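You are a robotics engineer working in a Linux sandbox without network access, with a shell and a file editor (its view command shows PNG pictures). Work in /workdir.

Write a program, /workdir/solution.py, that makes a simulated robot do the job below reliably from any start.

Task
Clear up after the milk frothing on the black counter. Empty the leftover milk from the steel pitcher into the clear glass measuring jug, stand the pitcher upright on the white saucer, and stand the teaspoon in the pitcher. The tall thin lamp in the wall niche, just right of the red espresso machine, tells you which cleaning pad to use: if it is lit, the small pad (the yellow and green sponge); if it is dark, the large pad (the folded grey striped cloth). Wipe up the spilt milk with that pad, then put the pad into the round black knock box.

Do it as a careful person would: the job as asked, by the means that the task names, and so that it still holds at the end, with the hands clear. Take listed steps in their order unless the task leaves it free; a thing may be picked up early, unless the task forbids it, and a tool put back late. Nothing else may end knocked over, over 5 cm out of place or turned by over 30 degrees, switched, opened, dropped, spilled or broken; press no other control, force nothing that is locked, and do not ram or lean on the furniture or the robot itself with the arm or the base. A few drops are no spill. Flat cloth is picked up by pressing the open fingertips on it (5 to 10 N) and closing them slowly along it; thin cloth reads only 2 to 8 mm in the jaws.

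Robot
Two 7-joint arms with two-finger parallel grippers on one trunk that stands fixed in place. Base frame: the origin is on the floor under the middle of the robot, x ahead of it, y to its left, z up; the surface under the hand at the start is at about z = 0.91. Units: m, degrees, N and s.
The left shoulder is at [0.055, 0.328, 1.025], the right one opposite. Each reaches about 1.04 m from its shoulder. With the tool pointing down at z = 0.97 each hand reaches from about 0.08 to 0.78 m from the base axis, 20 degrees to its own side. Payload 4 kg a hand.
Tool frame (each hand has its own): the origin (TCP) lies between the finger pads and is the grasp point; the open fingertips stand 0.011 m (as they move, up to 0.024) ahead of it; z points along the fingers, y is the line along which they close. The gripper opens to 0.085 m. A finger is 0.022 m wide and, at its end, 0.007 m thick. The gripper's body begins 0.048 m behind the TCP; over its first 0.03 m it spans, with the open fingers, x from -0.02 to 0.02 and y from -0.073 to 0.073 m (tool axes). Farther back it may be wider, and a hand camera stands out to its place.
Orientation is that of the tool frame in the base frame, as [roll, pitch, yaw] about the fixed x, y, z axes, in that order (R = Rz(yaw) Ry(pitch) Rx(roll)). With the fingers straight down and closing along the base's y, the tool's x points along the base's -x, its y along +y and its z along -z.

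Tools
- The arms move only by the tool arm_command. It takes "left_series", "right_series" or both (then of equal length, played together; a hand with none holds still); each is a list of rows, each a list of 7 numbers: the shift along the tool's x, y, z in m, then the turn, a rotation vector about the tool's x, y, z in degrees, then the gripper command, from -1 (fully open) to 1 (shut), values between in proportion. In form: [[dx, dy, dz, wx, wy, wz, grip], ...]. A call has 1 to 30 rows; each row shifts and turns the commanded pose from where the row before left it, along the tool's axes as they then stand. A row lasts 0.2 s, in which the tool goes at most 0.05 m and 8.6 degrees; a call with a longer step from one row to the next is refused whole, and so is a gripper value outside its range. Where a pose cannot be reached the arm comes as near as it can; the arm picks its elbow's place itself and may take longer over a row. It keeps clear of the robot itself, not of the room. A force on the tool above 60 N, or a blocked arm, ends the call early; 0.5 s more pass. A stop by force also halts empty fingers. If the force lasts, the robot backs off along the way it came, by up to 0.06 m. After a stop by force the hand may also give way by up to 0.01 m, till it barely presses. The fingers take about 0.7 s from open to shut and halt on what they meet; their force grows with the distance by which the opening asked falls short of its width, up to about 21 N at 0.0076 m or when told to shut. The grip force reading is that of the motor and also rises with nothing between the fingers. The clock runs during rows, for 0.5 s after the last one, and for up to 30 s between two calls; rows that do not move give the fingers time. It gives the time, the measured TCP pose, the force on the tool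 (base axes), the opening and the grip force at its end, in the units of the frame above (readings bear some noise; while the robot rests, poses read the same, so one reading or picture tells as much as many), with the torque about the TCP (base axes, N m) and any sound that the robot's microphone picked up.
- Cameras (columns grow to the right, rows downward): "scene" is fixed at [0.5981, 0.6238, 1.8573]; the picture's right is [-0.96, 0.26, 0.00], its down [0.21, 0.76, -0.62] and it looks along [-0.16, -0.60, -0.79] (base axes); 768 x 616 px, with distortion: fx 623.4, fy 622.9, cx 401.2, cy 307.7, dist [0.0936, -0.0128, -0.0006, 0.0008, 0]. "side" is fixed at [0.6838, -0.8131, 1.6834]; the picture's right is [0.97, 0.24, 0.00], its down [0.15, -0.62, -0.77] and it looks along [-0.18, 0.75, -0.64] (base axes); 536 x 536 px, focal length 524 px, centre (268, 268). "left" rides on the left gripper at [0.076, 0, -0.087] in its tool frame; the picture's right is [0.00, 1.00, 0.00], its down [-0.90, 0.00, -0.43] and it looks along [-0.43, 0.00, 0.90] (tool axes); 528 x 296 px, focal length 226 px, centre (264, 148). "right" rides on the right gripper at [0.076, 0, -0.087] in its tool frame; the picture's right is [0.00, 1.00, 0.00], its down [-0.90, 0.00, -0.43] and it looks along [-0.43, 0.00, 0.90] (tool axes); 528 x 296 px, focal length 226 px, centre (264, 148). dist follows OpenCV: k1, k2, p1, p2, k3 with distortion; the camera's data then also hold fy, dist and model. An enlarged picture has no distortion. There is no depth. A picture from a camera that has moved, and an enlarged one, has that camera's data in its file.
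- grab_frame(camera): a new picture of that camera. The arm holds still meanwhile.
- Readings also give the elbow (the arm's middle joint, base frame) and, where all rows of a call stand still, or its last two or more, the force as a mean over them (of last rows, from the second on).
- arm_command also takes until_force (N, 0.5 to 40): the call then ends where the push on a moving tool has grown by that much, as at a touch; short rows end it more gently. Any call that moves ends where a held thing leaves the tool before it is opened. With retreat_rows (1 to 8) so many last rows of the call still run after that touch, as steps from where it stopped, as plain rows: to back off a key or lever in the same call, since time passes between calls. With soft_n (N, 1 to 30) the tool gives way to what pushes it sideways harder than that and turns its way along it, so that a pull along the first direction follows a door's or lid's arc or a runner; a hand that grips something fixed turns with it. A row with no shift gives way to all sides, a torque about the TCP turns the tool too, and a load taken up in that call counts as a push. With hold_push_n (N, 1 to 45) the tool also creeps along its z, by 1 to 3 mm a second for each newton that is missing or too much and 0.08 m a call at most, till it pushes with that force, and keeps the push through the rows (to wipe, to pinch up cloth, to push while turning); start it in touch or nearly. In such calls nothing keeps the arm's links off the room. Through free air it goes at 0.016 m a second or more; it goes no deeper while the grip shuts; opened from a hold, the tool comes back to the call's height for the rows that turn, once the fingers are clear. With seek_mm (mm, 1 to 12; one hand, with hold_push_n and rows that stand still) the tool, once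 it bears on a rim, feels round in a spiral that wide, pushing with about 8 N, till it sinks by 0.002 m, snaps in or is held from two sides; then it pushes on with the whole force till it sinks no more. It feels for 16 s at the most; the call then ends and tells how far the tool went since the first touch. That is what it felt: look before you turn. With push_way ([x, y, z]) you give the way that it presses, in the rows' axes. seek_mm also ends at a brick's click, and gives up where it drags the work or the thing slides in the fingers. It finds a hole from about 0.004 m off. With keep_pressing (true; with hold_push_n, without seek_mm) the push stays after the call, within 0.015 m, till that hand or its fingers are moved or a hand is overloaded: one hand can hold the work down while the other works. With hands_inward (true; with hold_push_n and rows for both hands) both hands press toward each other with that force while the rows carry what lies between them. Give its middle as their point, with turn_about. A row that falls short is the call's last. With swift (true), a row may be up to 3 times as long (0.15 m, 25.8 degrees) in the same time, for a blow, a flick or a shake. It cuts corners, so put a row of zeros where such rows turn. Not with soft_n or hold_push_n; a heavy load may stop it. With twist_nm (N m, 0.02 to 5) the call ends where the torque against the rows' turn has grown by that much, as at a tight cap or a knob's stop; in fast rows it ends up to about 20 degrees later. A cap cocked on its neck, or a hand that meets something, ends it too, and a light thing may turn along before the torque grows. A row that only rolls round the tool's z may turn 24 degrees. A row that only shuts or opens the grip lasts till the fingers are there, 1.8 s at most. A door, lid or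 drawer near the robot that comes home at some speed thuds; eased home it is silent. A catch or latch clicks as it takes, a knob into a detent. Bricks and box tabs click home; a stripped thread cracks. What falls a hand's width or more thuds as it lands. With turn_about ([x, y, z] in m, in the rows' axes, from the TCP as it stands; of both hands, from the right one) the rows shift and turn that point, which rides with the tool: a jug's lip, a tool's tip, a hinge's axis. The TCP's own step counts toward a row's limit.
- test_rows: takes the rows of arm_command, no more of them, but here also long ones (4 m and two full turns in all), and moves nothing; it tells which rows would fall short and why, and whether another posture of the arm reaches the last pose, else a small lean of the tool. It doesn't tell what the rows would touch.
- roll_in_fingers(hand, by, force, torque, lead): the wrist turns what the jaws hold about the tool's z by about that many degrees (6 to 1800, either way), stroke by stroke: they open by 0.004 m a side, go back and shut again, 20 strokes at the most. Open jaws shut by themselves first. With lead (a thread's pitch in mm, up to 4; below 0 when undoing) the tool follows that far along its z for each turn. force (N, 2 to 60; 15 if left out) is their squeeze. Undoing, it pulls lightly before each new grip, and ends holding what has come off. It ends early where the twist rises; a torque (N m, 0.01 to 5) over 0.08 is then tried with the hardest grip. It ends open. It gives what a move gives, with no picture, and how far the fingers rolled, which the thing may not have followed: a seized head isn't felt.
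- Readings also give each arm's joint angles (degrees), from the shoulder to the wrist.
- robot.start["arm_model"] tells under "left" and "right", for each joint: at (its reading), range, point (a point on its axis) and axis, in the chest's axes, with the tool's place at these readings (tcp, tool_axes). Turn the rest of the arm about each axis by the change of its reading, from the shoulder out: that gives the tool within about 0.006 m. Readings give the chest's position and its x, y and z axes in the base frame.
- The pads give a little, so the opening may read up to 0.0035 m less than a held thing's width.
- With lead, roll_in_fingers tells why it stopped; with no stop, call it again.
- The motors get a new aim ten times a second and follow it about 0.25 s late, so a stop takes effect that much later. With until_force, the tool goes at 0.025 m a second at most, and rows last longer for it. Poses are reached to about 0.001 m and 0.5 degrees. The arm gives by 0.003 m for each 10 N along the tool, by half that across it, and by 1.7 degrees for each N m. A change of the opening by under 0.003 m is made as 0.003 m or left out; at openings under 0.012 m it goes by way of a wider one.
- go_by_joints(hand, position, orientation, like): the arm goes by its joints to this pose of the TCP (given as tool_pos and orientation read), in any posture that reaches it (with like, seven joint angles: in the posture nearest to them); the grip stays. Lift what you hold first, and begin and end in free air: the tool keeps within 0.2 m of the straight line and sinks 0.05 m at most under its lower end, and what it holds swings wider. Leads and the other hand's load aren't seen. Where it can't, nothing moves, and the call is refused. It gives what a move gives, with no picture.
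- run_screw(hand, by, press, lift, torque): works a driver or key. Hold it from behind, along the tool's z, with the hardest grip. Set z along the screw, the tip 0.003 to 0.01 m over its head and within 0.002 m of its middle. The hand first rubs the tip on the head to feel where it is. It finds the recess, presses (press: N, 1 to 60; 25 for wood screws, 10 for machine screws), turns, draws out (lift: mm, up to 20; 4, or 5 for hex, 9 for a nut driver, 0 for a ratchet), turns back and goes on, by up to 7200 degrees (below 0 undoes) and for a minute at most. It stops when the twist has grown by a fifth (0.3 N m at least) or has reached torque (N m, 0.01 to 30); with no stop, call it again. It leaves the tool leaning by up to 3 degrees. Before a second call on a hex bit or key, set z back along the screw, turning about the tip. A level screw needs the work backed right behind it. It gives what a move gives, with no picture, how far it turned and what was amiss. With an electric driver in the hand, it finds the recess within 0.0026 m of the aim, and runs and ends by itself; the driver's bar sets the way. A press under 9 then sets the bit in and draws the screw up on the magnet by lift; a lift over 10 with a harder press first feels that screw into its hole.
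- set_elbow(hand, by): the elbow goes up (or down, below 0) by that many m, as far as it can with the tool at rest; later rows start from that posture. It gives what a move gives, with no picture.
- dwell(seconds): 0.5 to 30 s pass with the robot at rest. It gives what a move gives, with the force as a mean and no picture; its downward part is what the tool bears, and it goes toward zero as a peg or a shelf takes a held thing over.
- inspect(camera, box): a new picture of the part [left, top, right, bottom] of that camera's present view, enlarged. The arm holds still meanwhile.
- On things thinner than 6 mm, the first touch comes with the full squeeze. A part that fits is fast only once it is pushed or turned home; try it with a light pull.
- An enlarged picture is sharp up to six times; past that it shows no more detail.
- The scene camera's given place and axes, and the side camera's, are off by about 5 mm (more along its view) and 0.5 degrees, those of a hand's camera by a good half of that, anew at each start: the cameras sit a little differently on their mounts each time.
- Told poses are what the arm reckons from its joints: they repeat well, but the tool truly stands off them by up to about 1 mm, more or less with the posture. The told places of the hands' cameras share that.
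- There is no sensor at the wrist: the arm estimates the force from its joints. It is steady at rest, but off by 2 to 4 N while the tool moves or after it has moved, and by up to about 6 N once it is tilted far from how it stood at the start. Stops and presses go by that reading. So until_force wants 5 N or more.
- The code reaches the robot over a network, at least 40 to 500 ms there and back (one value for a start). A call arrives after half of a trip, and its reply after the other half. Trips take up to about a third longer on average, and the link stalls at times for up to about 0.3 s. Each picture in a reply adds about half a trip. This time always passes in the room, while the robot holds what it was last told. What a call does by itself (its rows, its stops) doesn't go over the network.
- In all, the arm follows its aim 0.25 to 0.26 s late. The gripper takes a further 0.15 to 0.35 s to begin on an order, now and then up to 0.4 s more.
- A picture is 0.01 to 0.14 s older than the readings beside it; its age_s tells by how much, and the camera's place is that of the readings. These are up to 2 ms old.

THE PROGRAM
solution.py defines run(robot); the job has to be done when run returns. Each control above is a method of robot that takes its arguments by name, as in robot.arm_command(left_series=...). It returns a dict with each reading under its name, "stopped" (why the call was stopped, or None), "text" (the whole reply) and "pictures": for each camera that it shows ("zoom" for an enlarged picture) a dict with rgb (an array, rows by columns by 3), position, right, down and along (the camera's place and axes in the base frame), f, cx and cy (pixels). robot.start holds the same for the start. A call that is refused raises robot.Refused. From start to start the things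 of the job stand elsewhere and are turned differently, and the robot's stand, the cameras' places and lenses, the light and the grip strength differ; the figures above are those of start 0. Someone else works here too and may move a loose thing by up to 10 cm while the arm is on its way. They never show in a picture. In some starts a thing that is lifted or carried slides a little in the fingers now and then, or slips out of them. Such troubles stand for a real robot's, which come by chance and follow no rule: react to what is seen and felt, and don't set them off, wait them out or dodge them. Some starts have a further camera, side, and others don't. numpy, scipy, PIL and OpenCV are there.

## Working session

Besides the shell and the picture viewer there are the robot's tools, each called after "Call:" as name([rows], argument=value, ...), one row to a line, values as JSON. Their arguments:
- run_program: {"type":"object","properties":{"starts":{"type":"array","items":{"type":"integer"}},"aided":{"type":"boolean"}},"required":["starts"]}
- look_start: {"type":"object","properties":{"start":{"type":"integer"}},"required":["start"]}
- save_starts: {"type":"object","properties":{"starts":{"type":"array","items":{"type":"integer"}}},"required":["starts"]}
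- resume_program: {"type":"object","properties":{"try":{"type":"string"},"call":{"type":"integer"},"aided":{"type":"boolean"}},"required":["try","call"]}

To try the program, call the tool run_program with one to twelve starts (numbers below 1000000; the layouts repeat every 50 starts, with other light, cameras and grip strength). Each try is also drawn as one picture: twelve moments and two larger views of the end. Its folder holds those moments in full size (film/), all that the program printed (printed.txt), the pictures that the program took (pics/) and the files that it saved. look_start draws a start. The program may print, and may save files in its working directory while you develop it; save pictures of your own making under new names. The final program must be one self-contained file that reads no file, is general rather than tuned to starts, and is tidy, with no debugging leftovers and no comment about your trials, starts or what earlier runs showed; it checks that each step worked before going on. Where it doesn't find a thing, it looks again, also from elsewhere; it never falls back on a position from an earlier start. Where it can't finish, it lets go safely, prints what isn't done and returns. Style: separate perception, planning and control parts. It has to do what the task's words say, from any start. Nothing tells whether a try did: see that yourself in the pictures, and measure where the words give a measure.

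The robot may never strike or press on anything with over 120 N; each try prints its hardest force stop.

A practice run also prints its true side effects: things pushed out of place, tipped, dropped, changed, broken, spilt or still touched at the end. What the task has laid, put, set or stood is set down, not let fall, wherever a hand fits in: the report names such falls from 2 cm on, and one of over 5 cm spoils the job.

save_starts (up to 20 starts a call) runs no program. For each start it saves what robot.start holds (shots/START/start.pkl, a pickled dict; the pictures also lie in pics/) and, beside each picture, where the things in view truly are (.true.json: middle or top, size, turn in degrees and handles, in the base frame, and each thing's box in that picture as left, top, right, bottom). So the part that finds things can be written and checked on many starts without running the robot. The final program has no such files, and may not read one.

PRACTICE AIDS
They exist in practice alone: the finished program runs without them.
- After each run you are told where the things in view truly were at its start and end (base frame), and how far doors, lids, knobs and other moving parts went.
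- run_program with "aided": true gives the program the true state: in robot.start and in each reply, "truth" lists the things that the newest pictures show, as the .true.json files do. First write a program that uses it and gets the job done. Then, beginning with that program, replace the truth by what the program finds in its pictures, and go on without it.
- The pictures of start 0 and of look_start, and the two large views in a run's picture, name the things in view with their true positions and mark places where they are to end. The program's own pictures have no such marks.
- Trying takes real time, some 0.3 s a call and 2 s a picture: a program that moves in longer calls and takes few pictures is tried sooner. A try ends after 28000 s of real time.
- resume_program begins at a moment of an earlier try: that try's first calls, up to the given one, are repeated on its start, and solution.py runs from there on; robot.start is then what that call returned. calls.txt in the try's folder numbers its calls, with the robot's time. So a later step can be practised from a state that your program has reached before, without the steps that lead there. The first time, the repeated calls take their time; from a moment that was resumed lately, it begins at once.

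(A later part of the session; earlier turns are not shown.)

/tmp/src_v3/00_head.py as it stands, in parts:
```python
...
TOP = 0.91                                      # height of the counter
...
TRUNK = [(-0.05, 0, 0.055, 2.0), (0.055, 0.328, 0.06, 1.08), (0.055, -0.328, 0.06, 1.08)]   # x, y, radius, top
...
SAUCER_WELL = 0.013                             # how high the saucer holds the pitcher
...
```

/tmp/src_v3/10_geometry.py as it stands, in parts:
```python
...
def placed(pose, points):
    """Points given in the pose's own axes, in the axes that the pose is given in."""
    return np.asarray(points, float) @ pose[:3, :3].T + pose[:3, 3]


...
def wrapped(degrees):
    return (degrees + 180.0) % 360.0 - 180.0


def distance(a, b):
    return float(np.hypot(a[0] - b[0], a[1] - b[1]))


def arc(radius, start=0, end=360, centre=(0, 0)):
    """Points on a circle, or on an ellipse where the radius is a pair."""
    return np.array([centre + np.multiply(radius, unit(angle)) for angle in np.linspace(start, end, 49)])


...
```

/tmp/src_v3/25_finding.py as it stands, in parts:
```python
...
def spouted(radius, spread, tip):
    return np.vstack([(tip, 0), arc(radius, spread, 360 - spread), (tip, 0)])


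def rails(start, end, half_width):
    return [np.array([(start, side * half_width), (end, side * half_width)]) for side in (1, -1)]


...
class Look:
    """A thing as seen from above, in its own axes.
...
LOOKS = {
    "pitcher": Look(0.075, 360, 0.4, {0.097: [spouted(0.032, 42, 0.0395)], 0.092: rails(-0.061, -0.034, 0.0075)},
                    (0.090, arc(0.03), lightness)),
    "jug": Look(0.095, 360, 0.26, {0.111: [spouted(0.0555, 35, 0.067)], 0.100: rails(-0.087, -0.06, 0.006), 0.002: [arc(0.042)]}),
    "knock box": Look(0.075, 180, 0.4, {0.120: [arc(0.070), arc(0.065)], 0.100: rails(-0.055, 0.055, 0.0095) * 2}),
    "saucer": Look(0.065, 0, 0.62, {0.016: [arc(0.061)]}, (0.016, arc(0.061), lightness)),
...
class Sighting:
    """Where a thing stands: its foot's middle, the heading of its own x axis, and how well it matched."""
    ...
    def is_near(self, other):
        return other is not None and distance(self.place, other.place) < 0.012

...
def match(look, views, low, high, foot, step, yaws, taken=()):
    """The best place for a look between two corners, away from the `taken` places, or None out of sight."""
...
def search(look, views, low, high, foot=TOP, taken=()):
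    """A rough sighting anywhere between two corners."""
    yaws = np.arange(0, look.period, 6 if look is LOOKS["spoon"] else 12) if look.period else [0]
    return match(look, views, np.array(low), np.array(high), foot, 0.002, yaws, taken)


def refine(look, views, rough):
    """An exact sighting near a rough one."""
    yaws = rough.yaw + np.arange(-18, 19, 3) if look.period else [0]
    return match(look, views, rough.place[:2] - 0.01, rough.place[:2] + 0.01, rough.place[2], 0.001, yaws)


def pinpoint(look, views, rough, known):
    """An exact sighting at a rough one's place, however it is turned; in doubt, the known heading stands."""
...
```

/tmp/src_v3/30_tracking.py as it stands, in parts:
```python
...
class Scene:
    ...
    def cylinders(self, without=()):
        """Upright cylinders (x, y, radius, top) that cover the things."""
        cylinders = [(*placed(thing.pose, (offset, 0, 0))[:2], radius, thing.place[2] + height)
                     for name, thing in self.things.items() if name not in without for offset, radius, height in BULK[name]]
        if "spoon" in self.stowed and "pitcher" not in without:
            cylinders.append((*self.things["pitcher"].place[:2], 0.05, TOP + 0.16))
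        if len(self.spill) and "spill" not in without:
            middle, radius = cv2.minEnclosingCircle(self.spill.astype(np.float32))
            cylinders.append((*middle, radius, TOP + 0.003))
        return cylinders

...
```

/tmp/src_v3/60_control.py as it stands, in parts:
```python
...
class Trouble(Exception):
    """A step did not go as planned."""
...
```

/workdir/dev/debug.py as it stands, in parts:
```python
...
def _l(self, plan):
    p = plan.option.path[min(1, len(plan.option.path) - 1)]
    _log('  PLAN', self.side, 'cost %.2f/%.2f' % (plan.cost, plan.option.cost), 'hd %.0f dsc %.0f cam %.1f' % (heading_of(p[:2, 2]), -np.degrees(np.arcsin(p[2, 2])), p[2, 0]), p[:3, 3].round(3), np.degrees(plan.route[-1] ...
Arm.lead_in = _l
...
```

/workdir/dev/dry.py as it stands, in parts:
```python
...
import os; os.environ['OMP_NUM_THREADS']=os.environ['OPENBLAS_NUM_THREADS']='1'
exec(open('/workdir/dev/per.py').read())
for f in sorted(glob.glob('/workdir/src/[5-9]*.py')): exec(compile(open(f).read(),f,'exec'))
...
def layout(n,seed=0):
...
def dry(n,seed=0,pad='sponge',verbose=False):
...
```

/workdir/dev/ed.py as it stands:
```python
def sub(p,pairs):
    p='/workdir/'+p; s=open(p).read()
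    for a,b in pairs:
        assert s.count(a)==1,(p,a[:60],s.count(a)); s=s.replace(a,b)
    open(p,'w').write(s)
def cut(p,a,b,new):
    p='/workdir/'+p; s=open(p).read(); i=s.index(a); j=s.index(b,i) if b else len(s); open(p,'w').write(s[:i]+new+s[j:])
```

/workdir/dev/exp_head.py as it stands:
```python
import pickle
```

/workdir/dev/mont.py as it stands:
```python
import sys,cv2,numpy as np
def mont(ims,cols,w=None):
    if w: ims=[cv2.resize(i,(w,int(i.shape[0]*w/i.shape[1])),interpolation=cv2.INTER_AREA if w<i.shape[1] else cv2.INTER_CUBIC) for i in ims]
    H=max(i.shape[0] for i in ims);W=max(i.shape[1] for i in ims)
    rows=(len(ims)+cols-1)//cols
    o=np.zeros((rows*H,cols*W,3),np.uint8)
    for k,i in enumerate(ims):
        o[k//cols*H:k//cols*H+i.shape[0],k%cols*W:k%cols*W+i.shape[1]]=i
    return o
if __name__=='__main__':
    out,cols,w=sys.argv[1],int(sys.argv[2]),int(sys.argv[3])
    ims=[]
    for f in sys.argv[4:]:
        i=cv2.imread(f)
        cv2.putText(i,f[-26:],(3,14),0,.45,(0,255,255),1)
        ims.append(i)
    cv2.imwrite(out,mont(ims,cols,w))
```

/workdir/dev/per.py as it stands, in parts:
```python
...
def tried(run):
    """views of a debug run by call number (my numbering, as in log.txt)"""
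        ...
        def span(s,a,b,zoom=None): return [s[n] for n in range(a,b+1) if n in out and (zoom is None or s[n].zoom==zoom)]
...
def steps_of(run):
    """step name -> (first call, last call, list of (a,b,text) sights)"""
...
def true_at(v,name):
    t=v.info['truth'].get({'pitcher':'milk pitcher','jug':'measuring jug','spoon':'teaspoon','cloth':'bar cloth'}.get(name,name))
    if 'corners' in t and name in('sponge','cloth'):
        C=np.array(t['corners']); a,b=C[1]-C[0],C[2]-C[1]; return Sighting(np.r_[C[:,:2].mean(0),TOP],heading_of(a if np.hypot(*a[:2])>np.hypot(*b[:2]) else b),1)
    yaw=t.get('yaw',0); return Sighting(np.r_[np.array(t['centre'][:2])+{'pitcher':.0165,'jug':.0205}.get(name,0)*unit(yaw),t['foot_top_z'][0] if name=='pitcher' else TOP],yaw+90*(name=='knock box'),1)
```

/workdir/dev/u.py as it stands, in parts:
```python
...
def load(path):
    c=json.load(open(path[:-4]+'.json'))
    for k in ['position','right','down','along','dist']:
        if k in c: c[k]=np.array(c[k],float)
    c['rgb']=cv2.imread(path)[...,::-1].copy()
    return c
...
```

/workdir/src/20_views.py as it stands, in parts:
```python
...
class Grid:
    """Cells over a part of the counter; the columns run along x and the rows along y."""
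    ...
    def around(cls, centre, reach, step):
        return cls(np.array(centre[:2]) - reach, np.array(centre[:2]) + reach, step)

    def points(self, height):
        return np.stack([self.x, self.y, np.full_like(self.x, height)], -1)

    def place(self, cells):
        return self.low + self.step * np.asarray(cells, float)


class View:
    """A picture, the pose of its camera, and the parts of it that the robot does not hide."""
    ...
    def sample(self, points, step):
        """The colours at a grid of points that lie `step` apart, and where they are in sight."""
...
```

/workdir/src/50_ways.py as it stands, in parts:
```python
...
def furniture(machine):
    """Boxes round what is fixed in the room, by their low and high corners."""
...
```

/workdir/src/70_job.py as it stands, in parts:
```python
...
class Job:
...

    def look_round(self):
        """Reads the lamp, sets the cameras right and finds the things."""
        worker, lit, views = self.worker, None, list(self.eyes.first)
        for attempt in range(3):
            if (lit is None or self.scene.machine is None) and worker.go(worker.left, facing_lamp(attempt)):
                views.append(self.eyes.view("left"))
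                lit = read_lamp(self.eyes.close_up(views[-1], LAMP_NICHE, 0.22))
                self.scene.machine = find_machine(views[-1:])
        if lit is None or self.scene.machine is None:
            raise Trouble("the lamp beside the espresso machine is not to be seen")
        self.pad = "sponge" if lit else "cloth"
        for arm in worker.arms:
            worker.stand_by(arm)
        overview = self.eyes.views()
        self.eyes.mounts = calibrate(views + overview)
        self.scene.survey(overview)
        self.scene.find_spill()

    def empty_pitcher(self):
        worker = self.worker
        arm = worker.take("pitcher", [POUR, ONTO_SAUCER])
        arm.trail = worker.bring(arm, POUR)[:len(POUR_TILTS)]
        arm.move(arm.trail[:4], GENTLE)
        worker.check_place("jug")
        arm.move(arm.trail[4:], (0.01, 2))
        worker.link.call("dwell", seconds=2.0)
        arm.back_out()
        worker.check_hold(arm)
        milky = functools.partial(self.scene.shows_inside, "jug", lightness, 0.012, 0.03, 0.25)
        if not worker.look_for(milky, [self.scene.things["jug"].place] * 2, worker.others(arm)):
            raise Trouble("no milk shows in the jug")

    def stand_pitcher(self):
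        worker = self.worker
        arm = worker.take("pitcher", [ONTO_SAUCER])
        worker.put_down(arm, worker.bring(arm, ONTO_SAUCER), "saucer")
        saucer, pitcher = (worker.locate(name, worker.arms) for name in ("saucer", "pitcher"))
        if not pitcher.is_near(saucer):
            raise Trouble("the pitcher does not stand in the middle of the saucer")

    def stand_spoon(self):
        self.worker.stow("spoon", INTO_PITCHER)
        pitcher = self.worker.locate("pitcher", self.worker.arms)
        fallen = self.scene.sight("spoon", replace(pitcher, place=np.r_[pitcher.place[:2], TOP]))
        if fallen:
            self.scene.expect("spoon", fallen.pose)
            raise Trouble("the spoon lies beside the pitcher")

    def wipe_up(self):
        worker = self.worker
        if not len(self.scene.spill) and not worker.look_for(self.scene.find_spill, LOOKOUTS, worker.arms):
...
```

View /workdir/dev/m.png

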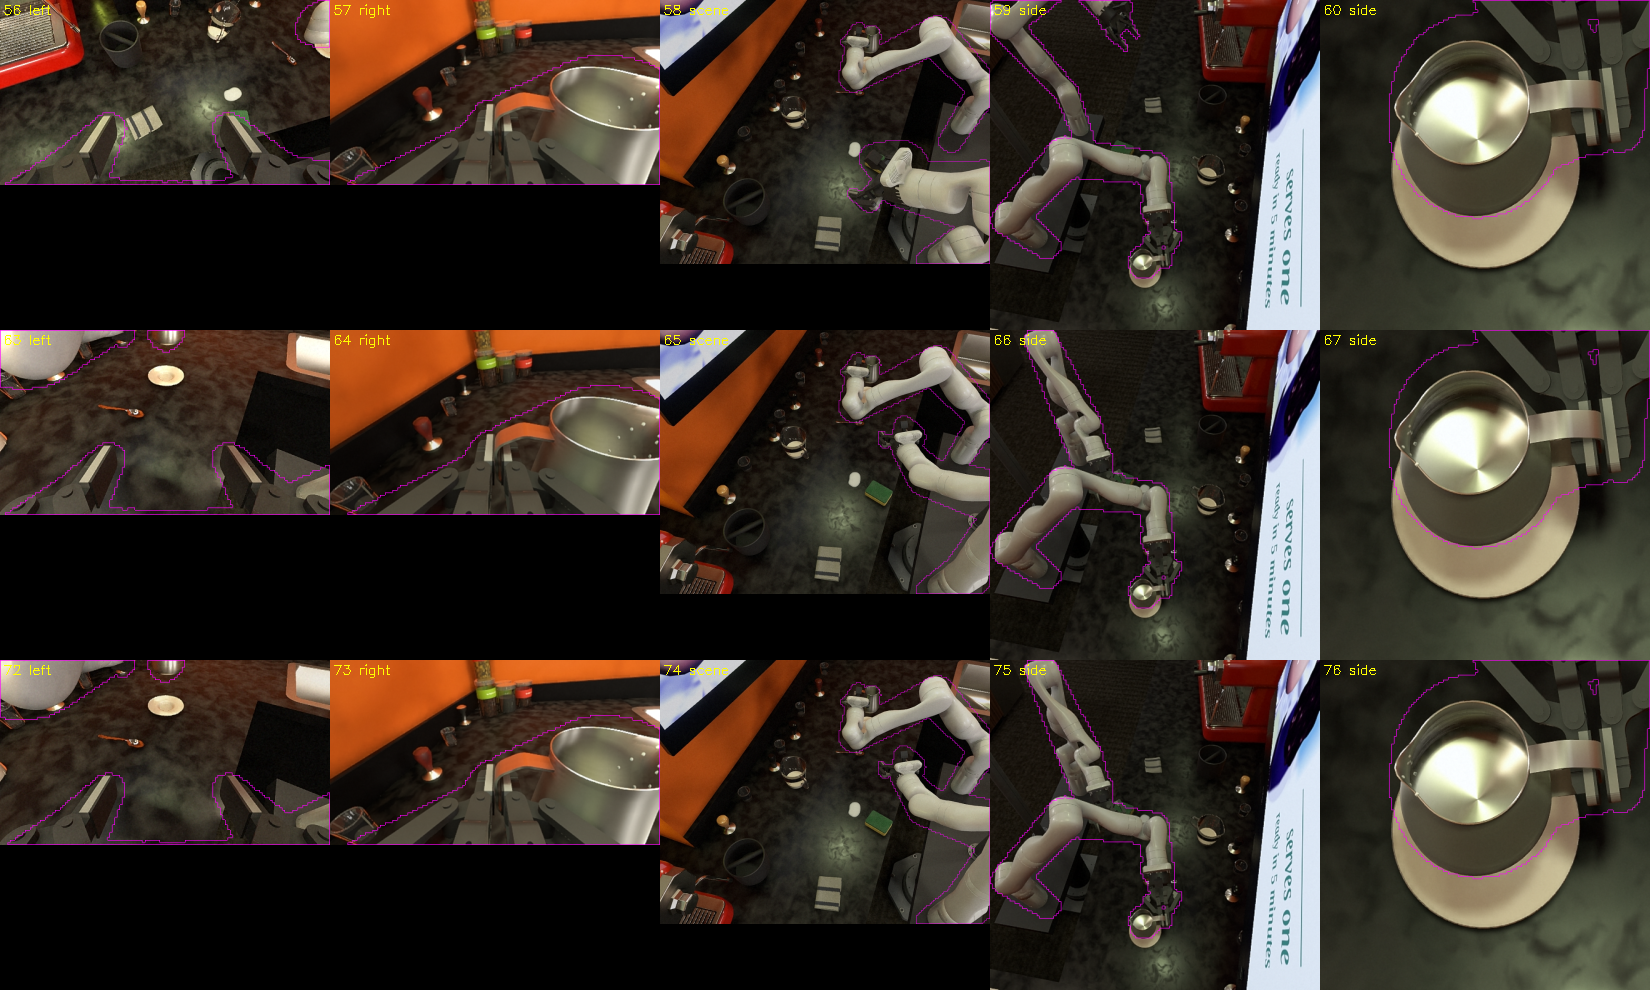

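```bash
cd /workdir && cat > /tmp/t3.py <<'EOF'
exec(open('/workdir/dev/per.py').read())
runs=[r.split('/')[-1] for r in sorted(glob.glob('/workdir/runs/026_*'))]
L=LOOKS['pitcher']; E=replace(L,face=())
for r in runs:
    t=tried(r); st=steps_of(r); o=[]
    for step in ('stand_pitcher','stand_spoon'):
        for a,b,txt in st[step][2]:
            if not txt.startswith('pitcher'): continue
            z=t.span(a,b,True); w=t.span(a,b,False)
            if not z: o.append('nozoom'); continue
            tr=true_at(z[0],'pitcher'); tr.place[2]=TOP+SAUCER_WELL
            res=[]
            for look in (L,E):
                rough=search(look,w,tr.place[:2]-.125,tr.place[:2]+.125,tr.place[2]); f=pinpoint(look,z,tr,tr)
                res.append('%.2f(%d) %.2f(%d)'%(rough.score,1000*distance(rough.place,tr.place),f.score,1000*distance(f.place,tr.place)))
            o.append('|'.join(res)+(' N' if 'NONE' in txt else ''))
    # empty saucer, first survey
    w=t.span(5,16,False)[:4]; s=true_at(w[0],'saucer'); p=true_at(w[0],'pitcher')
    f=search(E,w,s.place[:2]-.125,s.place[:2]+.125,TOP+SAUCER_WELL,[p.place]); f=refine(E,w,f)
    print(r[4:],o,'empty %.2f'%f.score)
EOF
python3 /tmp/t3.py
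```

```text
start10 ['0.49(3) 0.57(2)|0.59(3) 0.72(2)', '0.33(3) 0.34(2)|0.44(3) 0.52(2)', '0.31(158) 0.05(2)|0.36(3) 0.12(2) N', '0.40(3) 0.48(2)|0.53(3) 0.66(2)'] empty 0.19
start14 ['0.40(1) 0.46(1)|0.50(1) 0.68(1)', '0.32(1) 0.59(2)|0.37(1) 0.71(2)', '0.19(42) 0.13(1)|0.36(1) 0.45(1) N', '0.34(1) 0.39(1)|0.43(1) 0.64(1)'] empty 0.15
start17 ['0.49(2) 0.53(2)|0.55(2) 0.64(2)', '0.49(5) 0.48(3)|0.51(3) 0.48(3)', '0.18(127) 0.15(3)|0.29(0) 0.30(3) N', '0.44(2) 0.48(2)|0.48(2) 0.60(2)'] empty 0.14
start19 ['0.50(3) 0.53(2)|0.52(2) 0.65(2)', '0.47(2) 0.46(2)|0.50(2) 0.58(1)', '0.32(102) 0.11(12)|0.26(107) 0.15(13) N', '0.44(3) 0.46(2)|0.48(2) 0.61(2)'] empty 0.16
start22 ['0.36(2) 0.39(2)|0.42(2) 0.52(2)', '0.39(2) 0.47(2)|0.47(1) 0.61(2)', '0.30(107) 0.08(17)|0.23(97) 0.10(1) N', '0.31(2) 0.33(2)|0.37(2) 0.46(2)'] empty 0.18
start23 ['0.43(3) 0.44(3)|0.51(3) 0.62(3)', '0.30(3) 0.36(3)|0.36(3) 0.51(3)', '0.28(49) 0.12(22)|0.31(3) 0.37(3) N', '0.36(3) 0.38(3)|0.45(3) 0.58(3)'] empty 0.17
start24 ['0.47(3) 0.54(2)|0.50(3) 0.62(2)', '0.44(2) 0.52(1)|0.45(3) 0.59(1)', '0.25(62) 0.05(2)|0.29(1) 0.19(2) N', '0.42(3) 0.47(2)|0.45(3) 0.55(2)'] empty 0.20
start31 ['0.48(5) 0.51(4)|0.54(5) 0.66(4)', '0.36(4) 0.56(4)|0.41(4) 0.55(4)', '0.26(110) 0.14(23)|0.32(4) 0.25(1) N', '0.41(5) 0.46(4)|0.48(5) 0.59(4)'] empty 0.15
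start4 ['0.53(1) 0.54(0)|0.59(0) 0.70(0)', '0.41(2) 0.40(1)|0.45(1) 0.56(0)', '0.25(103) 0.10(0)|0.32(1) 0.20(0) N', '0.45(0) 0.46(0)|0.52(0) 0.65(0)'] empty 0.12
start5 ['0.45(4) 0.56(3)|0.48(3) 0.65(3)', '0.43(5) 0.47(3)|0.49(3) 0.59(2)', '0.25(111) 0.09(3)|0.31(2) 0.21(3) N', '0.40(4) 0.43(3)|0.46(4) 0.57(3)'] empty 0.14
start7 ['0.46(4) 0.53(2)|0.49(3) 0.64(2)', '0.31(3) 0.42(2)|0.36(2) 0.52(2)', '0.25(61) 0.03(24)|0.21(1) 0.14(1) N', '0.38(3) 0.47(2)|0.46(3) 0.62(2)'] empty 0.17
start8 ['0.46(3) 0.52(2)|0.45(2) 0.63(1)', '0.46(4) 0.52(2)|0.44(3) 0.65(2)', '0.22(135) 0.09(23)|0.23(3) 0.21(3) N', '0.42(3) 0.49(2)|0.41(3) 0.61(1)'] empty 0.16
```

```bash
cd /workdir && cat > /tmp/t4.py <<'EOF'
exec(open('/workdir/dev/per.py').read())
runs=[r.split('/')[-1] for r in sorted(glob.glob('/workdir/runs/026_*'))]
L=LOOKS['pitcher']; E=replace(L,face=())
for r in runs:
    t=tried(r); st=steps_of(r); o=[]
    a,b,txt=st['empty_pitcher'][2][0]
    for w in ([v for v in t.span(a,b,False)],[v for v in t.span(5,st['look_round'][1],False)][-4:]):
      for ww in (w,[v for v in w if v.camera!='side']):
        tr=true_at(w[0],'pitcher'); res=[]
        for look in (L,E):
            f=refine(look,ww,search(look,ww,tr.place[:2]-.02,tr.place[:2]+.02)); g=refine(look,ww,search(look,ww,(.25,-.75),(.8,.55),TOP,[tr.place]))
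            res.append('%.2f/%.2f'%(f.score,g.score))
        o.append(' '.join(res))
    w=t.span(5,st['look_round'][1],False)[-4:]; tr=true_at(w[0],'jug'); look=LOOKS['jug']; res=[]
    for ww in (w,[v for v in w if v.camera!='side']):
        f=refine(look,ww,search(look,ww,tr.place[:2]-.02,tr.place[:2]+.02)); g=refine(look,ww,search(look,ww,(.25,-.75),(.8,.55),TOP,[tr.place]))
        res.append('%.2f/%.2f'%(f.score,g.score))
    print(r[4:],o,'jug',res)
EOF
python3 /tmp/t4.py
```

```text
start10 ['0.57/0.32 0.67/0.20', '0.54/0.24 0.64/0.20', '0.57/0.33 0.67/0.19', '0.53/0.23 0.64/0.19'] jug ['0.25/0.19', '0.22/0.19']
start14 ['0.54/0.26 0.63/0.16', '0.53/0.34 0.60/0.21', '0.59/0.22 0.68/0.18', '0.60/0.29 0.66/0.21'] jug ['0.32/0.21', '0.32/0.23']
start17 ['0.55/0.33 0.63/0.26', '0.52/0.30 0.67/0.23', '0.55/0.28 0.62/0.20', '0.57/0.29 0.66/0.23'] jug ['0.30/0.18', '0.29/0.18']
start19 ['0.55/0.25 0.64/0.20', '0.57/0.32 0.68/0.22', '0.54/0.22 0.67/0.24', '0.56/0.24 0.68/0.26'] jug ['0.32/0.16', '0.34/0.18']
start22 ['0.57/0.31 0.65/0.21', '0.42/0.31 0.59/0.20', '0.57/0.32 0.64/0.19', '0.42/0.31 0.59/0.20'] jug ['0.23/0.20', '0.23/0.16']
start23 ['0.51/0.24 0.57/0.21', '0.52/0.32 0.61/0.25', '0.52/0.24 0.56/0.21', '0.53/0.32 0.58/0.26'] jug ['0.32/0.23', '0.32/0.33']
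start24 ['0.58/0.25 0.67/0.23', '0.46/0.26 0.60/0.27', '0.63/0.24 0.73/0.27', '0.66/0.30 0.75/0.31'] jug ['0.30/0.17', '0.24/0.19']
start31 ['0.53/0.26 0.64/0.29', '0.36/0.32 0.50/0.22', '0.58/0.28 0.71/0.24', '0.59/0.31 0.77/0.22'] jug ['0.35/0.21', '0.37/0.28']
start4 ['0.61/0.24 0.64/0.20', '0.61/0.27 0.65/0.19', '0.62/0.25 0.67/0.21', '0.63/0.24 0.68/0.21'] jug ['0.34/0.18', '0.33/0.19']
start5 ['0.54/0.26 0.66/0.17', '0.46/0.32 0.58/0.18', '0.60/0.24 0.70/0.19', '0.56/0.25 0.65/0.23'] jug ['0.30/0.15', '0.29/0.19']
start7 ['0.58/0.25 0.61/0.22', '0.65/0.23 0.71/0.23', '0.53/0.19 0.64/0.24', '0.57/0.28 0.73/0.23'] jug ['0.29/0.17', '0.27/0.22']
start8 ['0.54/0.28 0.62/0.23', '0.60/0.32 0.73/0.22', '0.51/0.26 0.60/0.26', '0.54/0.31 0.62/0.25'] jug ['0.25/0.19', '0.28/0.17']
```

```bash
cd /workdir && cat > /tmp/e2.py <<'EOF'
exec(open('/workdir/dev/ed.py').read())
sub('src/25_finding.py',[('''    "pitcher": Look(0.075, 360, 0.4, {0.097: [spouted(0.032, 42, 0.0395)], 0.092: rails(-0.061, -0.034, 0.0075)},
                    (0.090, arc(0.03), lightness)),
''','''    "pitcher": Look(0.075, 360, 0.42, {0.097: [spouted(0.032, 42, 0.0395)], 0.092: rails(-0.061, -0.034, 0.0075)}),
''')])
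EOF
python3 /tmp/e2.py; cat > /tmp/t5.py <<'EOF'
exec(open('/workdir/dev/per.py').read())
runs=[r.split('/')[-1] for r in sorted(glob.glob('/workdir/runs/026_*'))]
ims=[]; D={}
for r in runs:
    t=tried(r); st=steps_of(r)
    w=t.span(5,st['look_round'][1],False)[-4:]; tr=true_at(w[0],'jug')
    a,b,txt=[s for s in st['empty_pitcher'][2] if s[2].startswith('jug')][0]
    z=t.span(a,b,True)
    D[r]=(w,z,{n:true_at(w[0],n) for n in LOOKS},true_at(z[0],'jug'))
    if r[9:] in('10','22','8','24'):
      for v in w+z[:2]:
        T=true_at(v,'jug')
        g=Grid.around(T.place,.11,.001); rgb,seen=v.sample(g.points(TOP+.111),.001); im=(np.sqrt(rgb)*255).astype(np.uint8)[...,::-1].copy(); cv2.putText(im,r[9:]+v.camera,(2,12),0,.4,(0,255,255)); ims.append(im)
      ims+= [ims[-1]*0]*(-len(ims)%6)
cv2.imwrite('/workdir/dev/m.png',mont(ims,6))
import types
pickle.dump({r:([dict(v.__dict__) for v in w],[dict(v.__dict__) for v in z],{n:(s.place,s.yaw) for n,s in T.items()},(j.place,j.yaw)) for r,(w,z,T,j) in D.items()},open('/tmp/J.pkl','wb'))
EOF
python3 /tmp/t5.py
```

```text
(no output)
```

View /workdir/dev/m.png

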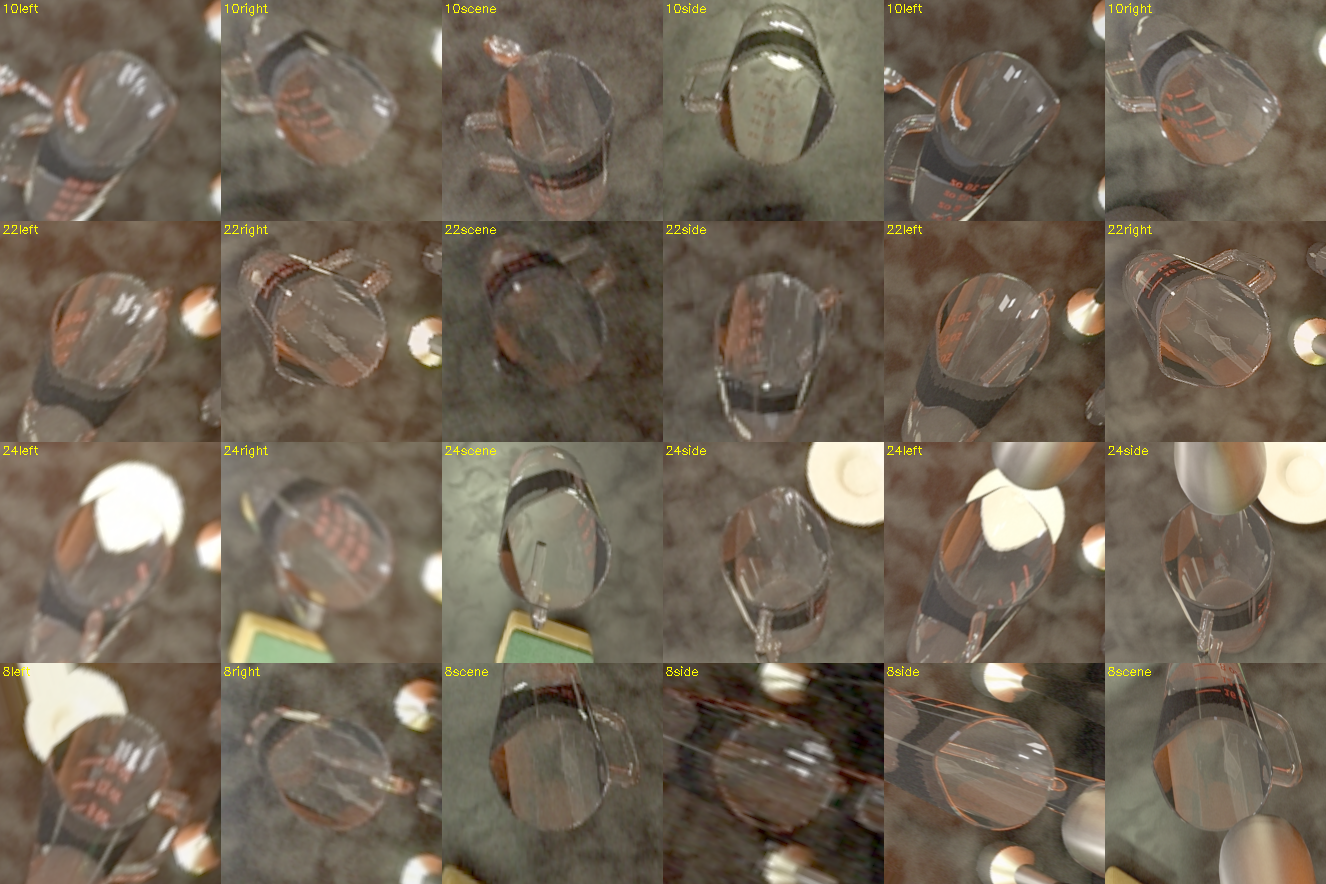

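```bash
cd /workdir && cat > /tmp/t6.py <<'EOF'
exec(open('/workdir/dev/per.py').read())
J=pickle.load(open('/tmp/J.pkl','rb'))
def mk(d): v=View.__new__(View); v.__dict__.update(d); return v
L=LOOKS['jug']; rim=spouted(0.0555,35,0.067); h=rails(-0.087,-0.06,0.006)
VAR={'now':L,'nobase':replace(L,edges={.111:[rim],.1:h}),'rim':replace(L,edges={.111:[rim]}),
 'r54':replace(L,edges={.111:[spouted(0.054,35,0.066)],.1:h}),'h110':replace(L,edges={.109:[spouted(0.055,35,0.066)],.1:h}),
 'b45':replace(L,edges={.111:[rim],.1:h,.002:[arc(.045)]}),'b39':replace(L,edges={.111:[rim],.1:h,.004:[arc(.039)]})}
for name in sys.argv[1:]:
    look=VAR[name]; R=[]
    for r,(w,z,T,j) in J.items():
        w=[mk(d) for d in w]; z=[mk(d) for d in z]; row=[]
        tp=T['jug'][0]; taken=[p for n,(p,y) in T.items()]
        for ww in (w,[v for v in w if v.camera!='side']):
            f=search(look,ww,tp[:2]-.02,tp[:2]+.02); g=search(look,ww,(.25,-.75),(.8,.55),TOP,taken)
            row+=[f.score,g.score,refine(look,ww,f).score]
        s=Sighting(*j,1); p=pinpoint(look,z,s,None); row+=[p.score,1000*distance(p.place,s.place),abs(wrapped(p.yaw-s.yaw))]
        R.append(row)
    R=np.array(R); print(name,'mean',R.mean(0).round(2),'min',R.min(0).round(2),'max',R.max(0).round(2),'minratio',(R[:,0]/R[:,1]).min().round(2),(R[:,3]/R[:,4]).min().round(2),flush=True)
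EOF
(python3 /tmp/t6.py now rim r54 h110 & python3 /tmp/t6.py nobase b45 b39; wait)
```

```text
nobase mean [0.31 0.23 0.35 0.31 0.26 0.35 0.45 2.08 0.61] min [0.25 0.15 0.26 0.25 0.19 0.28 0.38 0.95 0.02] max [0.41 0.3  0.44 0.42 0.34 0.47 0.5  4.04 1.53] minratio 0.83 0.82
now mean [0.27 0.16 0.3  0.27 0.17 0.29 0.39 2.39 0.8 ] min [0.22 0.14 0.23 0.21 0.15 0.22 0.31 1.11 0.08] max [0.33 0.19 0.35 0.33 0.23 0.37 0.44 3.74 2.62] minratio 1.14 1.09
rim mean [ 0.34  0.26  0.37  0.34  0.29  0.36  0.47  2.35 13.07] min [0.26 0.18 0.29 0.25 0.22 0.28 0.39 0.88 0.38] max [  0.46   0.35   0.47   0.49   0.39   0.51   0.51   4.19 115.23] minratio 0.74 0.77
b45 mean [0.24 0.15 0.26 0.24 0.16 0.26 0.32 2.8  1.04] min [0.2  0.14 0.2  0.21 0.14 0.22 0.27 0.88 0.17] max [0.28 0.18 0.29 0.28 0.22 0.3  0.37 5.31 1.97] minratio 1.15 1.09
r54 mean [0.28 0.23 0.31 0.28 0.29 0.31 0.4  2.74 1.08] min [0.21 0.16 0.22 0.23 0.22 0.24 0.33 0.39 0.22] max [0.38 0.3  0.41 0.42 0.37 0.46 0.47 4.51 3.53] minratio 0.72 0.68
b39 mean [0.26 0.17 0.28 0.25 0.18 0.28 0.36 1.95 0.7 ] min [0.21 0.15 0.22 0.21 0.16 0.22 0.31 0.79 0.01] max [0.33 0.2  0.34 0.35 0.22 0.37 0.41 4.18 1.87] minratio 1.12 1.05
h110 mean [0.27 0.23 0.3  0.27 0.28 0.3  0.4  2.85 0.94] min [0.2  0.17 0.2  0.22 0.21 0.23 0.33 1.39 0.28] max [0.38 0.31 0.38 0.39 0.35 0.41 0.49 6.88 2.01] minratio 0.68 0.66
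```

```bash
cd /workdir && for s in $(seq 0 39); do [ -f shots/$s/pics/000_side.png ] || echo -n "noside $s "; done; echo; cat dev/dry.py; cat dev/dry2.sh dev/build.sh; cat runs/026_start14/printed.txt; ls runs/026_start14
```

```text
"""kinematic dry run with true places instead of pictures: python3 dev/dry.py STARTS [seed]"""
import sys,time,pickle,json,glob,traceback
sys.path.insert(0,'/workdir/dev')
import os; os.environ['OMP_NUM_THREADS']=os.environ['OPENBLAS_NUM_THREADS']='1'
exec(open('/workdir/dev/per.py').read())
for f in sorted(glob.glob('/workdir/src/[5-9]*.py')): exec(compile(open(f).read(),f,'exec'))
class Fake:
    class Refused(Exception): pass
    def __init__(s,n):
        s.start=pickle.load(open(f'/workdir/shots/{n}/start.pkl','rb')); s.k={h:Kinematics(s.start,h) for h in SIDES}
        s.q={h:np.radians(s.start[h+'_joint angles']) for h in s.k}; s.d={k:v for k,v in s.start.items() if k!='pictures'}; s.t=0; s.rng=np.random.default_rng(n); s.width=0; s.last={}
    def out(s,stopped=None):
        d=dict(s.d); d['stopped']=stopped
        for h in s.k:
            T=s.k[h].forward(s.q[h])[0]; d[h+'_tool_pos']=T[:3,3].round(4).tolist(); d[h+'_orientation']=Rotation.from_matrix(T[:3,:3]).as_euler('xyz',degrees=True).tolist(); d[h+'_joint angles']=np.degrees(s.q[h]).round(1).tolist()
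        return d
    def arm_command(s,**kw):
        for h in s.k:
            T=s.k[h].forward(s.q[h])[0]; rows=kw.get(h+'_series',[])
            if 'until_force' in kw and len(rows)<20: rows=rows[:len(rows)//2+1]
            for r in rows:
                assert np.linalg.norm(r[:3])<=.05 and np.linalg.norm(r[3:6])<=8.6,r
                D=np.eye(4); D[:3,3]=r[:3]; D[:3,:3]=Rotation.from_rotvec(r[3:6],degrees=True).as_matrix(); T=T@D
                q=s.k[h].reach(s.q[h],T); assert q is not None and s.k[h].margin(q)>-1,('reach',np.degrees(s.q[h]))
                s.q[h]=q; s.t+=.2; s.d[h+'_opening']=max((1-r[6])/2*.085,s.width); s.d[h+'_grasp_force']=20*((1-r[6])/2*.085<s.width); s.width*=(1-r[6])/2*.085<s.width or r[6]>=s.last.get(h,-1); s.last[h]=r[6]
        s.t+=.7
        return s.out('touch' if 'until_force' in kw and len(rows)<20 else None)
    def go_by_joints(s,hand,like,position,orientation):
        q=np.radians(like); T=s.k[hand].forward(q)[0]; q2=s.k[hand].reach(q+np.radians(2)*s.rng.normal(size=7),T)
        s.t+=1+np.degrees(np.abs(q-s.q[hand]).max())/20; s.q[hand]=q if q2 is None else q2; return s.out()
    def __getattr__(s,n): return lambda **kw: s.out()
SHIFT={1:(.05,.05),4:(.1,.1),5:(.1,.1),13:(.05,.1)}
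def layout(n,seed=0):
    T={k:np.array(v) for k,v in truth(n).items()}
    if 'cloth' not in T:
        mp='/workdir/dev/stands.json'; T['cloth']=np.r_[json.load(open(mp))[str(n)],0]
    spill=T['cloth'][:2]+(.02,-.365); machine=T['cloth'][:2]+(.255,.196)
    if seed:
        rng=np.random.default_rng(seed*100+n); R={'pitcher':.07,'jug':.085,'saucer':.061,'spoon':.07,'sponge':.056,'knock box':.07,'cloth':.07}
        for k in T:
            if k!='cloth': T[k][2]=rng.uniform(-180,180)
        k=rng.choice([k for k in T if k!='cloth'])
        for _ in range(100):
            p=T[k][:2]+rng.uniform(.04,.1)*unit(rng.uniform(0,360))
            if all(distance(p,T[o])>R[k]+R[o]+.01 for o in T if o!=k) and distance(p,spill)>R[k]+.04 and machine[0]-.39+R[k]<p[0]<machine[0]+.16-R[k] and p[1]<machine[1]-.06-R[k]: T[k][:2]=p; break
    return T,spill,machine
def dry(n,seed=0,pad='sponge',verbose=False):
    T,spill,machine=layout(n,seed); robot=Fake(n); job=Job(robot); sc=job.scene; w=job.worker; log=[]
    job.eyes.views=lambda:[]; job.eyes.close_ups=lambda *a:[]
    sc.survey=lambda v:None; sc.is_wiped=lambda:True; sc.shows_inside=lambda *a:True
    def sight(name,near=None):
        t=sc.things.get(name)
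        if t: t.score=1.
        return t
    sc.sight=sight
    def fs(): sc.spill=spill+np.vstack([arc((.035,.025))]); return True
    sc.find_spill=fs
    def look_round():
        assert w.go(w.left,facing_lamp(0)); sc.machine=machine
        for a in w.arms: w.stand_by(a)
        for k,v in T.items(): sc.things[k]=Sighting(np.r_[v[:2],TOP],v[2],1.)
        fs(); job.pad=pad
    job.look_round=look_round
    co=w.close_on
    def close_on(arm,name,pose,sq):
        robot.width={'pitcher':.006 if arm.opening<.05 else .065,'spoon':.007,'sponge':.032,'cloth':.01}[name]; co(arm,name,pose,sq)
    w.close_on=close_on
    if 'patch' in globals(): patch(job,robot)
    for a in w.arms:
        def li(plan,a=a,f=a.lead_in):
            if len(plan.option.path)>1: log.append('%s%.1f/%d'%(a.side[0],plan.cost,len(plan.route))+('[%.1f]'%plan.option.cost if plan.option.cost>.05 else ''))
            if verbose: print(a.side,plan.cost,[np.degrees(q).round() for q in plan.route])
            f(plan)
        a.lead_in=li
    t=time.time(); print(n,seed,end=': ')
    try: job.run()
    except Exception: traceback.print_exc()
    print('    cpu %.0f sim %.0f'%(time.time()-t,robot.t),*log,flush=True)
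if __name__=='__main__':
    ATTEMPTS=int(os.environ.get('ATT',1))
    for n in eval(sys.argv[1]): dry(n,int(sys.argv[2]) if len(sys.argv)>2 else 0,os.environ.get('PAD','sponge'),os.environ.get('V'))
#!/bin/bash
# dev/dry2.sh LO HI SEED : two halves in parallel, one line a start
cd /workdir; m=$(( ($1+$2)/2 ))
timeout 570 python3 dev/dry.py "range($1,$m)" $3 > /tmp/a.txt 2>&1 &
timeout 570 python3 dev/dry.py "range($m,$2)" $3 > /tmp/b.txt 2>&1; wait
cat /tmp/a.txt /tmp/b.txt | grep -v "^Not done" | sed -e ':a' -e 'N;$!ba' -e 's/All done.\n *//g' | cut -c1-220
#!/bin/bash
# dev/build.sh [extra dev files...] : concatenates the sources into solution.py
cd /workdir; cat src/*.py "$@" > solution.py; python3 -m py_compile solution.py && rm -rf __pycache__; wc -l solution.py
All done.
calls.txt
film
film.png
log.txt
pics
printed.txt
solution.py
views.pkl
```

```bash
cd /workdir && cat > /tmp/e3.py <<'EOF'
exec(open('/workdir/dev/ed.py').read())
sub('src/30_tracking.py',[('''        if "spoon" in self.stowed and "pitcher" not in without:''','''        if "spoon" in self.stowed and "pitcher" in self.things.keys() - without:''')])
sub('src/70_job.py',[('''            raise Trouble("the spoon lies beside the pitcher")
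''','''            raise Trouble("the spoon lies beside the pitcher")
        if not pitcher.is_near(self.scene.things["saucer"]):
            self.stand_pitcher()
''')])
EOF
python3 /tmp/e3.py; ATT=2 dev/dry2.sh 0 20 1
```

```text
0 1: cpu 5 sim 191 r1.0/3 r0.4/1 r0.5/1 r0.6/1 r0.7/2 l1.0/1[0.4] l0.5/1 l2.1/2[1.4]
1 1: cpu 5 sim 190 r0.5/4 r0.7/5 r0.5/1 r0.2/1 r0.7/2 l0.5/1[0.2] l0.5/2 l1.3/2[0.6]
2 1: cpu 6 sim 189 r1.3/1[0.6] r0.8/2 r0.5/1 r0.4/1 r0.7/2 l0.9/1[0.6] l0.3/1 l1.4/2[0.8]
3 1: cpu 8 sim 180 r1.6/1[0.6] r0.6/1 r0.5/1 r0.3/1 r0.7/2[0.1] l0.9/1[0.4] l0.3/1 l1.3/2[0.7]
4 1: cpu 4 sim 167 r1.4/2[0.4] r0.6/2 r0.4/1 r0.3/1 r0.7/2 l0.4/1 l0.2/1 l1.2/2[0.4]
5 1: cpu 9 sim 186 l0.8/2 l0.6/1 l0.6/1 r0.4/1 r0.7/2 l0.5/1 l0.4/1 l1.3/2[0.8]
6 1: cpu 8 sim 181 r0.8/2 r0.7/5 r0.6/1 r0.3/1 r0.7/2 l0.5/1 l0.5/1 l1.4/2[0.8]
7 1: cpu 35 sim 211 r0.2/1 r1.6/4[0.2] r0.5/2 r0.5/1 r0.2/1 r0.6/2 l1.0/1[0.4] l0.4/1 l1.5/2[0.8]
8 1: cpu 9 sim 196 r0.6/2 r0.7/6 r0.5/1 r0.4/1 r0.7/2 l0.8/1 l0.4/1 l1.0/2[0.4]
9 1: cpu 8 sim 189 r0.6/1 r0.5/1 r0.6/2 r0.4/1 r0.7/2 l0.8/1 l0.4/1 l1.0/2[0.4]
10 1: cpu 6 sim 186 r0.6/4 r0.6/5 r0.5/1 r0.3/1 r0.6/2 l1.0/1[0.6] l0.4/1 l1.5/2[0.9]
11 1: cpu 7 sim 190 r1.4/2[0.4] r0.6/1 r0.4/2 r0.4/1 r0.7/2 l0.8/2 l0.6/1 l1.2/4[0.4]
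12 1: cpu 11 sim 186 r0.8/3 r0.4/1 r0.8/2 r0.5/4 r0.6/2 l1.3/1[0.6] l0.4/1 l1.4/2[0.7]
13 1: cpu 7 sim 176 r1.0/2 r0.5/2 r0.5/2 r0.3/1 r0.6/2 l1.3/1[0.6] l0.4/1 l1.3/2[0.8]
14 1: cpu 6 sim 188 r1.2/3 r0.4/1 r0.6/1 r1.0/1[0.2] r0.8/2 l0.8/1 l0.3/1 l2.6/2[2.0]
15 1: cpu 32 sim 216 r0.3/1 r1.6/4[0.4] r0.5/1 r0.4/1 r0.4/1 r0.6/2 l0.7/1[0.2] l0.3/1 l1.6/2[0.7]
16 1: cpu 9 sim 193 l0.9/3 l0.5/1 l0.5/1 r0.4/1 r0.6/2 l0.8/1 l0.5/1 l1.4/2[0.8]
17 1: cpu 9 sim 193 r0.6/4 r0.7/6 r0.4/1 r0.4/1 r0.7/2 l1.2/1 l0.4/1 l1.3/2[0.8]
18 1: cpu 8 sim 189 r0.6/2 r0.6/5 r0.5/1 r0.4/1 r0.7/2 l1.2/1[0.8] l0.6/1 l3.0/1[1.9]
19 1: cpu 7 sim 199 r0.6/4 r0.6/6 r0.6/1 r0.4/1 r0.7/2 r1.2/1[0.4] r0.6/1 r1.3/2[0.7]
```

```bash
cd /workdir && cat > dev/dry3.sh <<'EOF'
#!/bin/bash
# dev/dry3.sh SEED... : all 40 layouts for each seed; only what is not plain is shown
cd /workdir
for seed in "$@"; do
  python3 dev/dry.py "range(0,20)" $seed > /tmp/a$seed.txt 2>&1 &
  python3 dev/dry.py "range(20,40)" $seed > /tmp/b$seed.txt 2>&1; wait
  cat /tmp/a$seed.txt /tmp/b$seed.txt > /tmp/ab.txt
  echo "seed $seed: $(grep -c 'All done' /tmp/ab.txt) done; max cpu $(grep -o 'cpu [0-9]*' /tmp/ab.txt | cut -c5- | sort -n | tail -1)"
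  grep -v '^    cpu' /tmp/ab.txt | grep -v '^[0-9]* [0-9]*: All done' | cut -c1-160
done
EOF
chmod +x dev/dry3.sh; (ATT=3 dev/dry3.sh 1 2 3 4; PAD=cloth ATT=3 dev/dry3.sh 5) > /tmp/dry.out 2>&1; cat /tmp/dry.out
```

```text
Still running in the background as job /tmp/bash_jobs.1000/ac7775c0bf7a (pid 6702).
```

```bash
cat /tmp/dry.out; ps aux | grep dry.py | head
```

```text
seed 1: 40 done; max cpu 37
seed 2: 40 done; max cpu 29
seed 3: 39 done; max cpu 640
22 3: wipe_up: no arm has a way to the sponge
wipe_up: no arm has a way to the sponge
wipe_up: no arm has a way to the sponge
Not done: wipe up the spilt milk; put the pad into the knock box
seed 4: 39 done; max cpu 53
24 4: wipe_up: no arm has a way to the sponge
wipe_up: no arm has a way to the sponge
wipe_up: no arm has a way to the sponge
Not done: wipe up the spilt milk; put the pad into the knock box
agent     7284  0.0  0.0   4320  2648 ?        S    01:28   0:00 grep dry.py
```

```bash
cd /workdir && cat > dev/draw.py <<'EOF'
"""python3 dev/draw.py n:seed ... -> dev/m.png, layouts from above"""
import sys
src=open('/workdir/dev/dry.py').read().split("if __name__")[0]; exec(src)
ims=[]
for a in sys.argv[1:]:
    n,seed=map(int,a.split(':')); T,spill,machine=layout(n,seed); im=np.full((560,760,3),255,np.uint8)
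    P=lambda p:(int(380-p[1]*500),int(520-p[0]*500))
    for k,v in T.items():
        s=Sighting(np.r_[v[:2],TOP],v[2],1)
        for z,lines in LOOKS[k].edges.items():
            for l in lines: cv2.polylines(im,[np.array([P(p) for p in placed(s.pose,np.c_[l,np.zeros(len(l))])])],False,(0,0,0))
        cv2.putText(im,k,P(v),0,.4,(255,0,0))
    cv2.circle(im,P(spill),15,(0,200,0))
    for lo,hi in furniture(machine): cv2.rectangle(im,P(np.clip(lo,-1,1.1)),P(np.clip(hi,-1,1.1)),(0,0,255))
    for x,y,r,_ in TRUNK: cv2.circle(im,P((x,y)),int(r*500),(100,100,100))
    cv2.putText(im,a,(5,15),0,.5,(0,0,0)); ims.append(im); print(a,{k:v.round(2).tolist() for k,v in T.items()})
cv2.imwrite('/workdir/dev/m.png',mont(ims,2))
EOF
python3 dev/draw.py 22:3 24:4
```

```text
22:3 {'pitcher': [0.44, -0.57, -68.88], 'jug': [0.68, -0.13, -8.59], 'saucer': [0.44, -0.24, -80.78], 'spoon': [0.38, -0.36, -86.18], 'knock box': [0.74, 0.42, 28.14], 'sponge': [0.63, 0.24, -112.08], 'cloth': [0.43, 0.38, 103.66]}
24:4 {'pitcher': [0.33, -0.28, 88.0], 'jug': [0.66, -0.11, -88.52], 'saucer': [0.75, -0.26, -81.38], 'spoon': [0.36, -0.13, 105.25], 'knock box': [0.69, 0.22, 47.78], 'sponge': [0.66, 0.08, -82.02], 'cloth': [0.43, 0.43, 103.66]}
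```

View /workdir/dev/m.png

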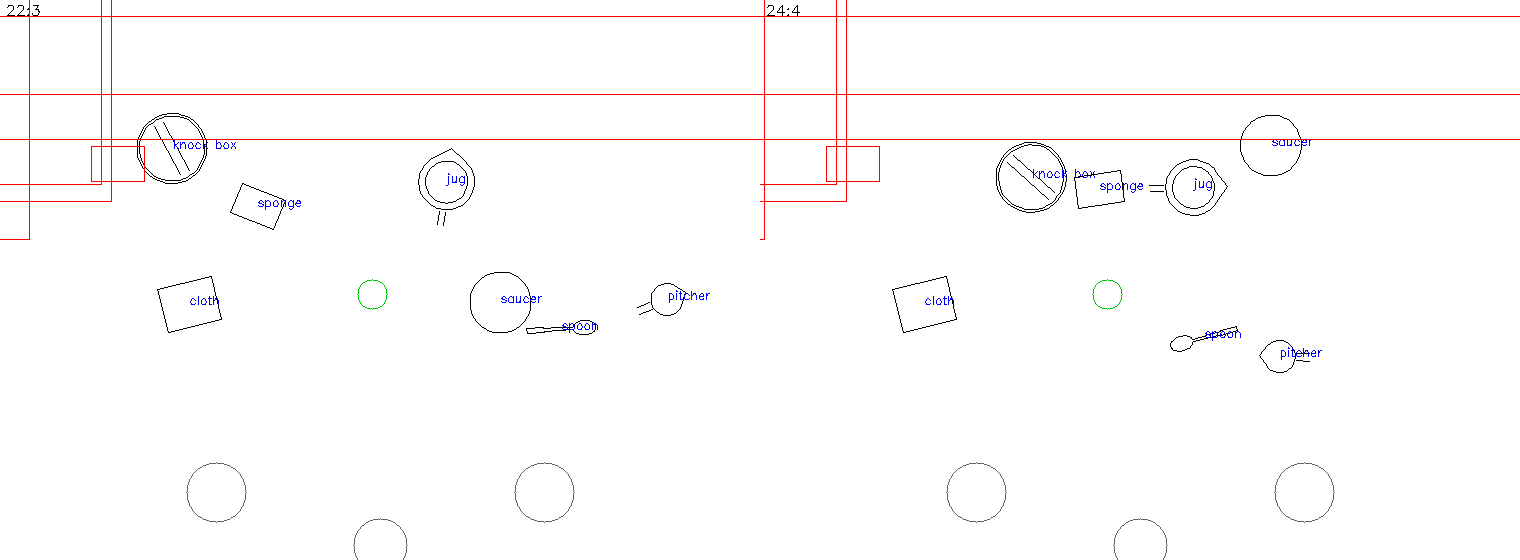

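```bash
cd /workdir && cat /tmp/dry.out | tail -n +13; cat > dev/moved.py <<'EOF'
"""things that moved in a try, by the sightings in its logs"""
import sys,glob,re,math
for t in sys.argv[1:]:
  for f in sorted(glob.glob(f'/workdir/runs/{t}_start*/log.txt')):
    last={}; step=''; o=[]; held=set()
    for l in open(f):
        if l.startswith('STEP'): step=l.split()[1]
        m=re.match(r'  HOLD (\w+)',l)
        if m: last.pop(m[1],None); held.add(m[1])
        m=re.match(r'  (?:SIGHT #\S+|SURVEY) (\D+?) ([-\d.]+) ([-\d.]+) ([-\d]+) s',l)
        if m:
            p=(float(m[2]),float(m[3]),int(m[4]))
            if m[1] in last and math.dist(p[:2],last[m[1]][:2])>.012: o.append('%s:%s %s->%s'%(step,m[1],last[m[1]],p))
            last[m[1]]=p
    if o: print(f.split('/')[-2],o)
EOF
python3 dev/moved.py 019 024 026
```

```text
(no output)
```

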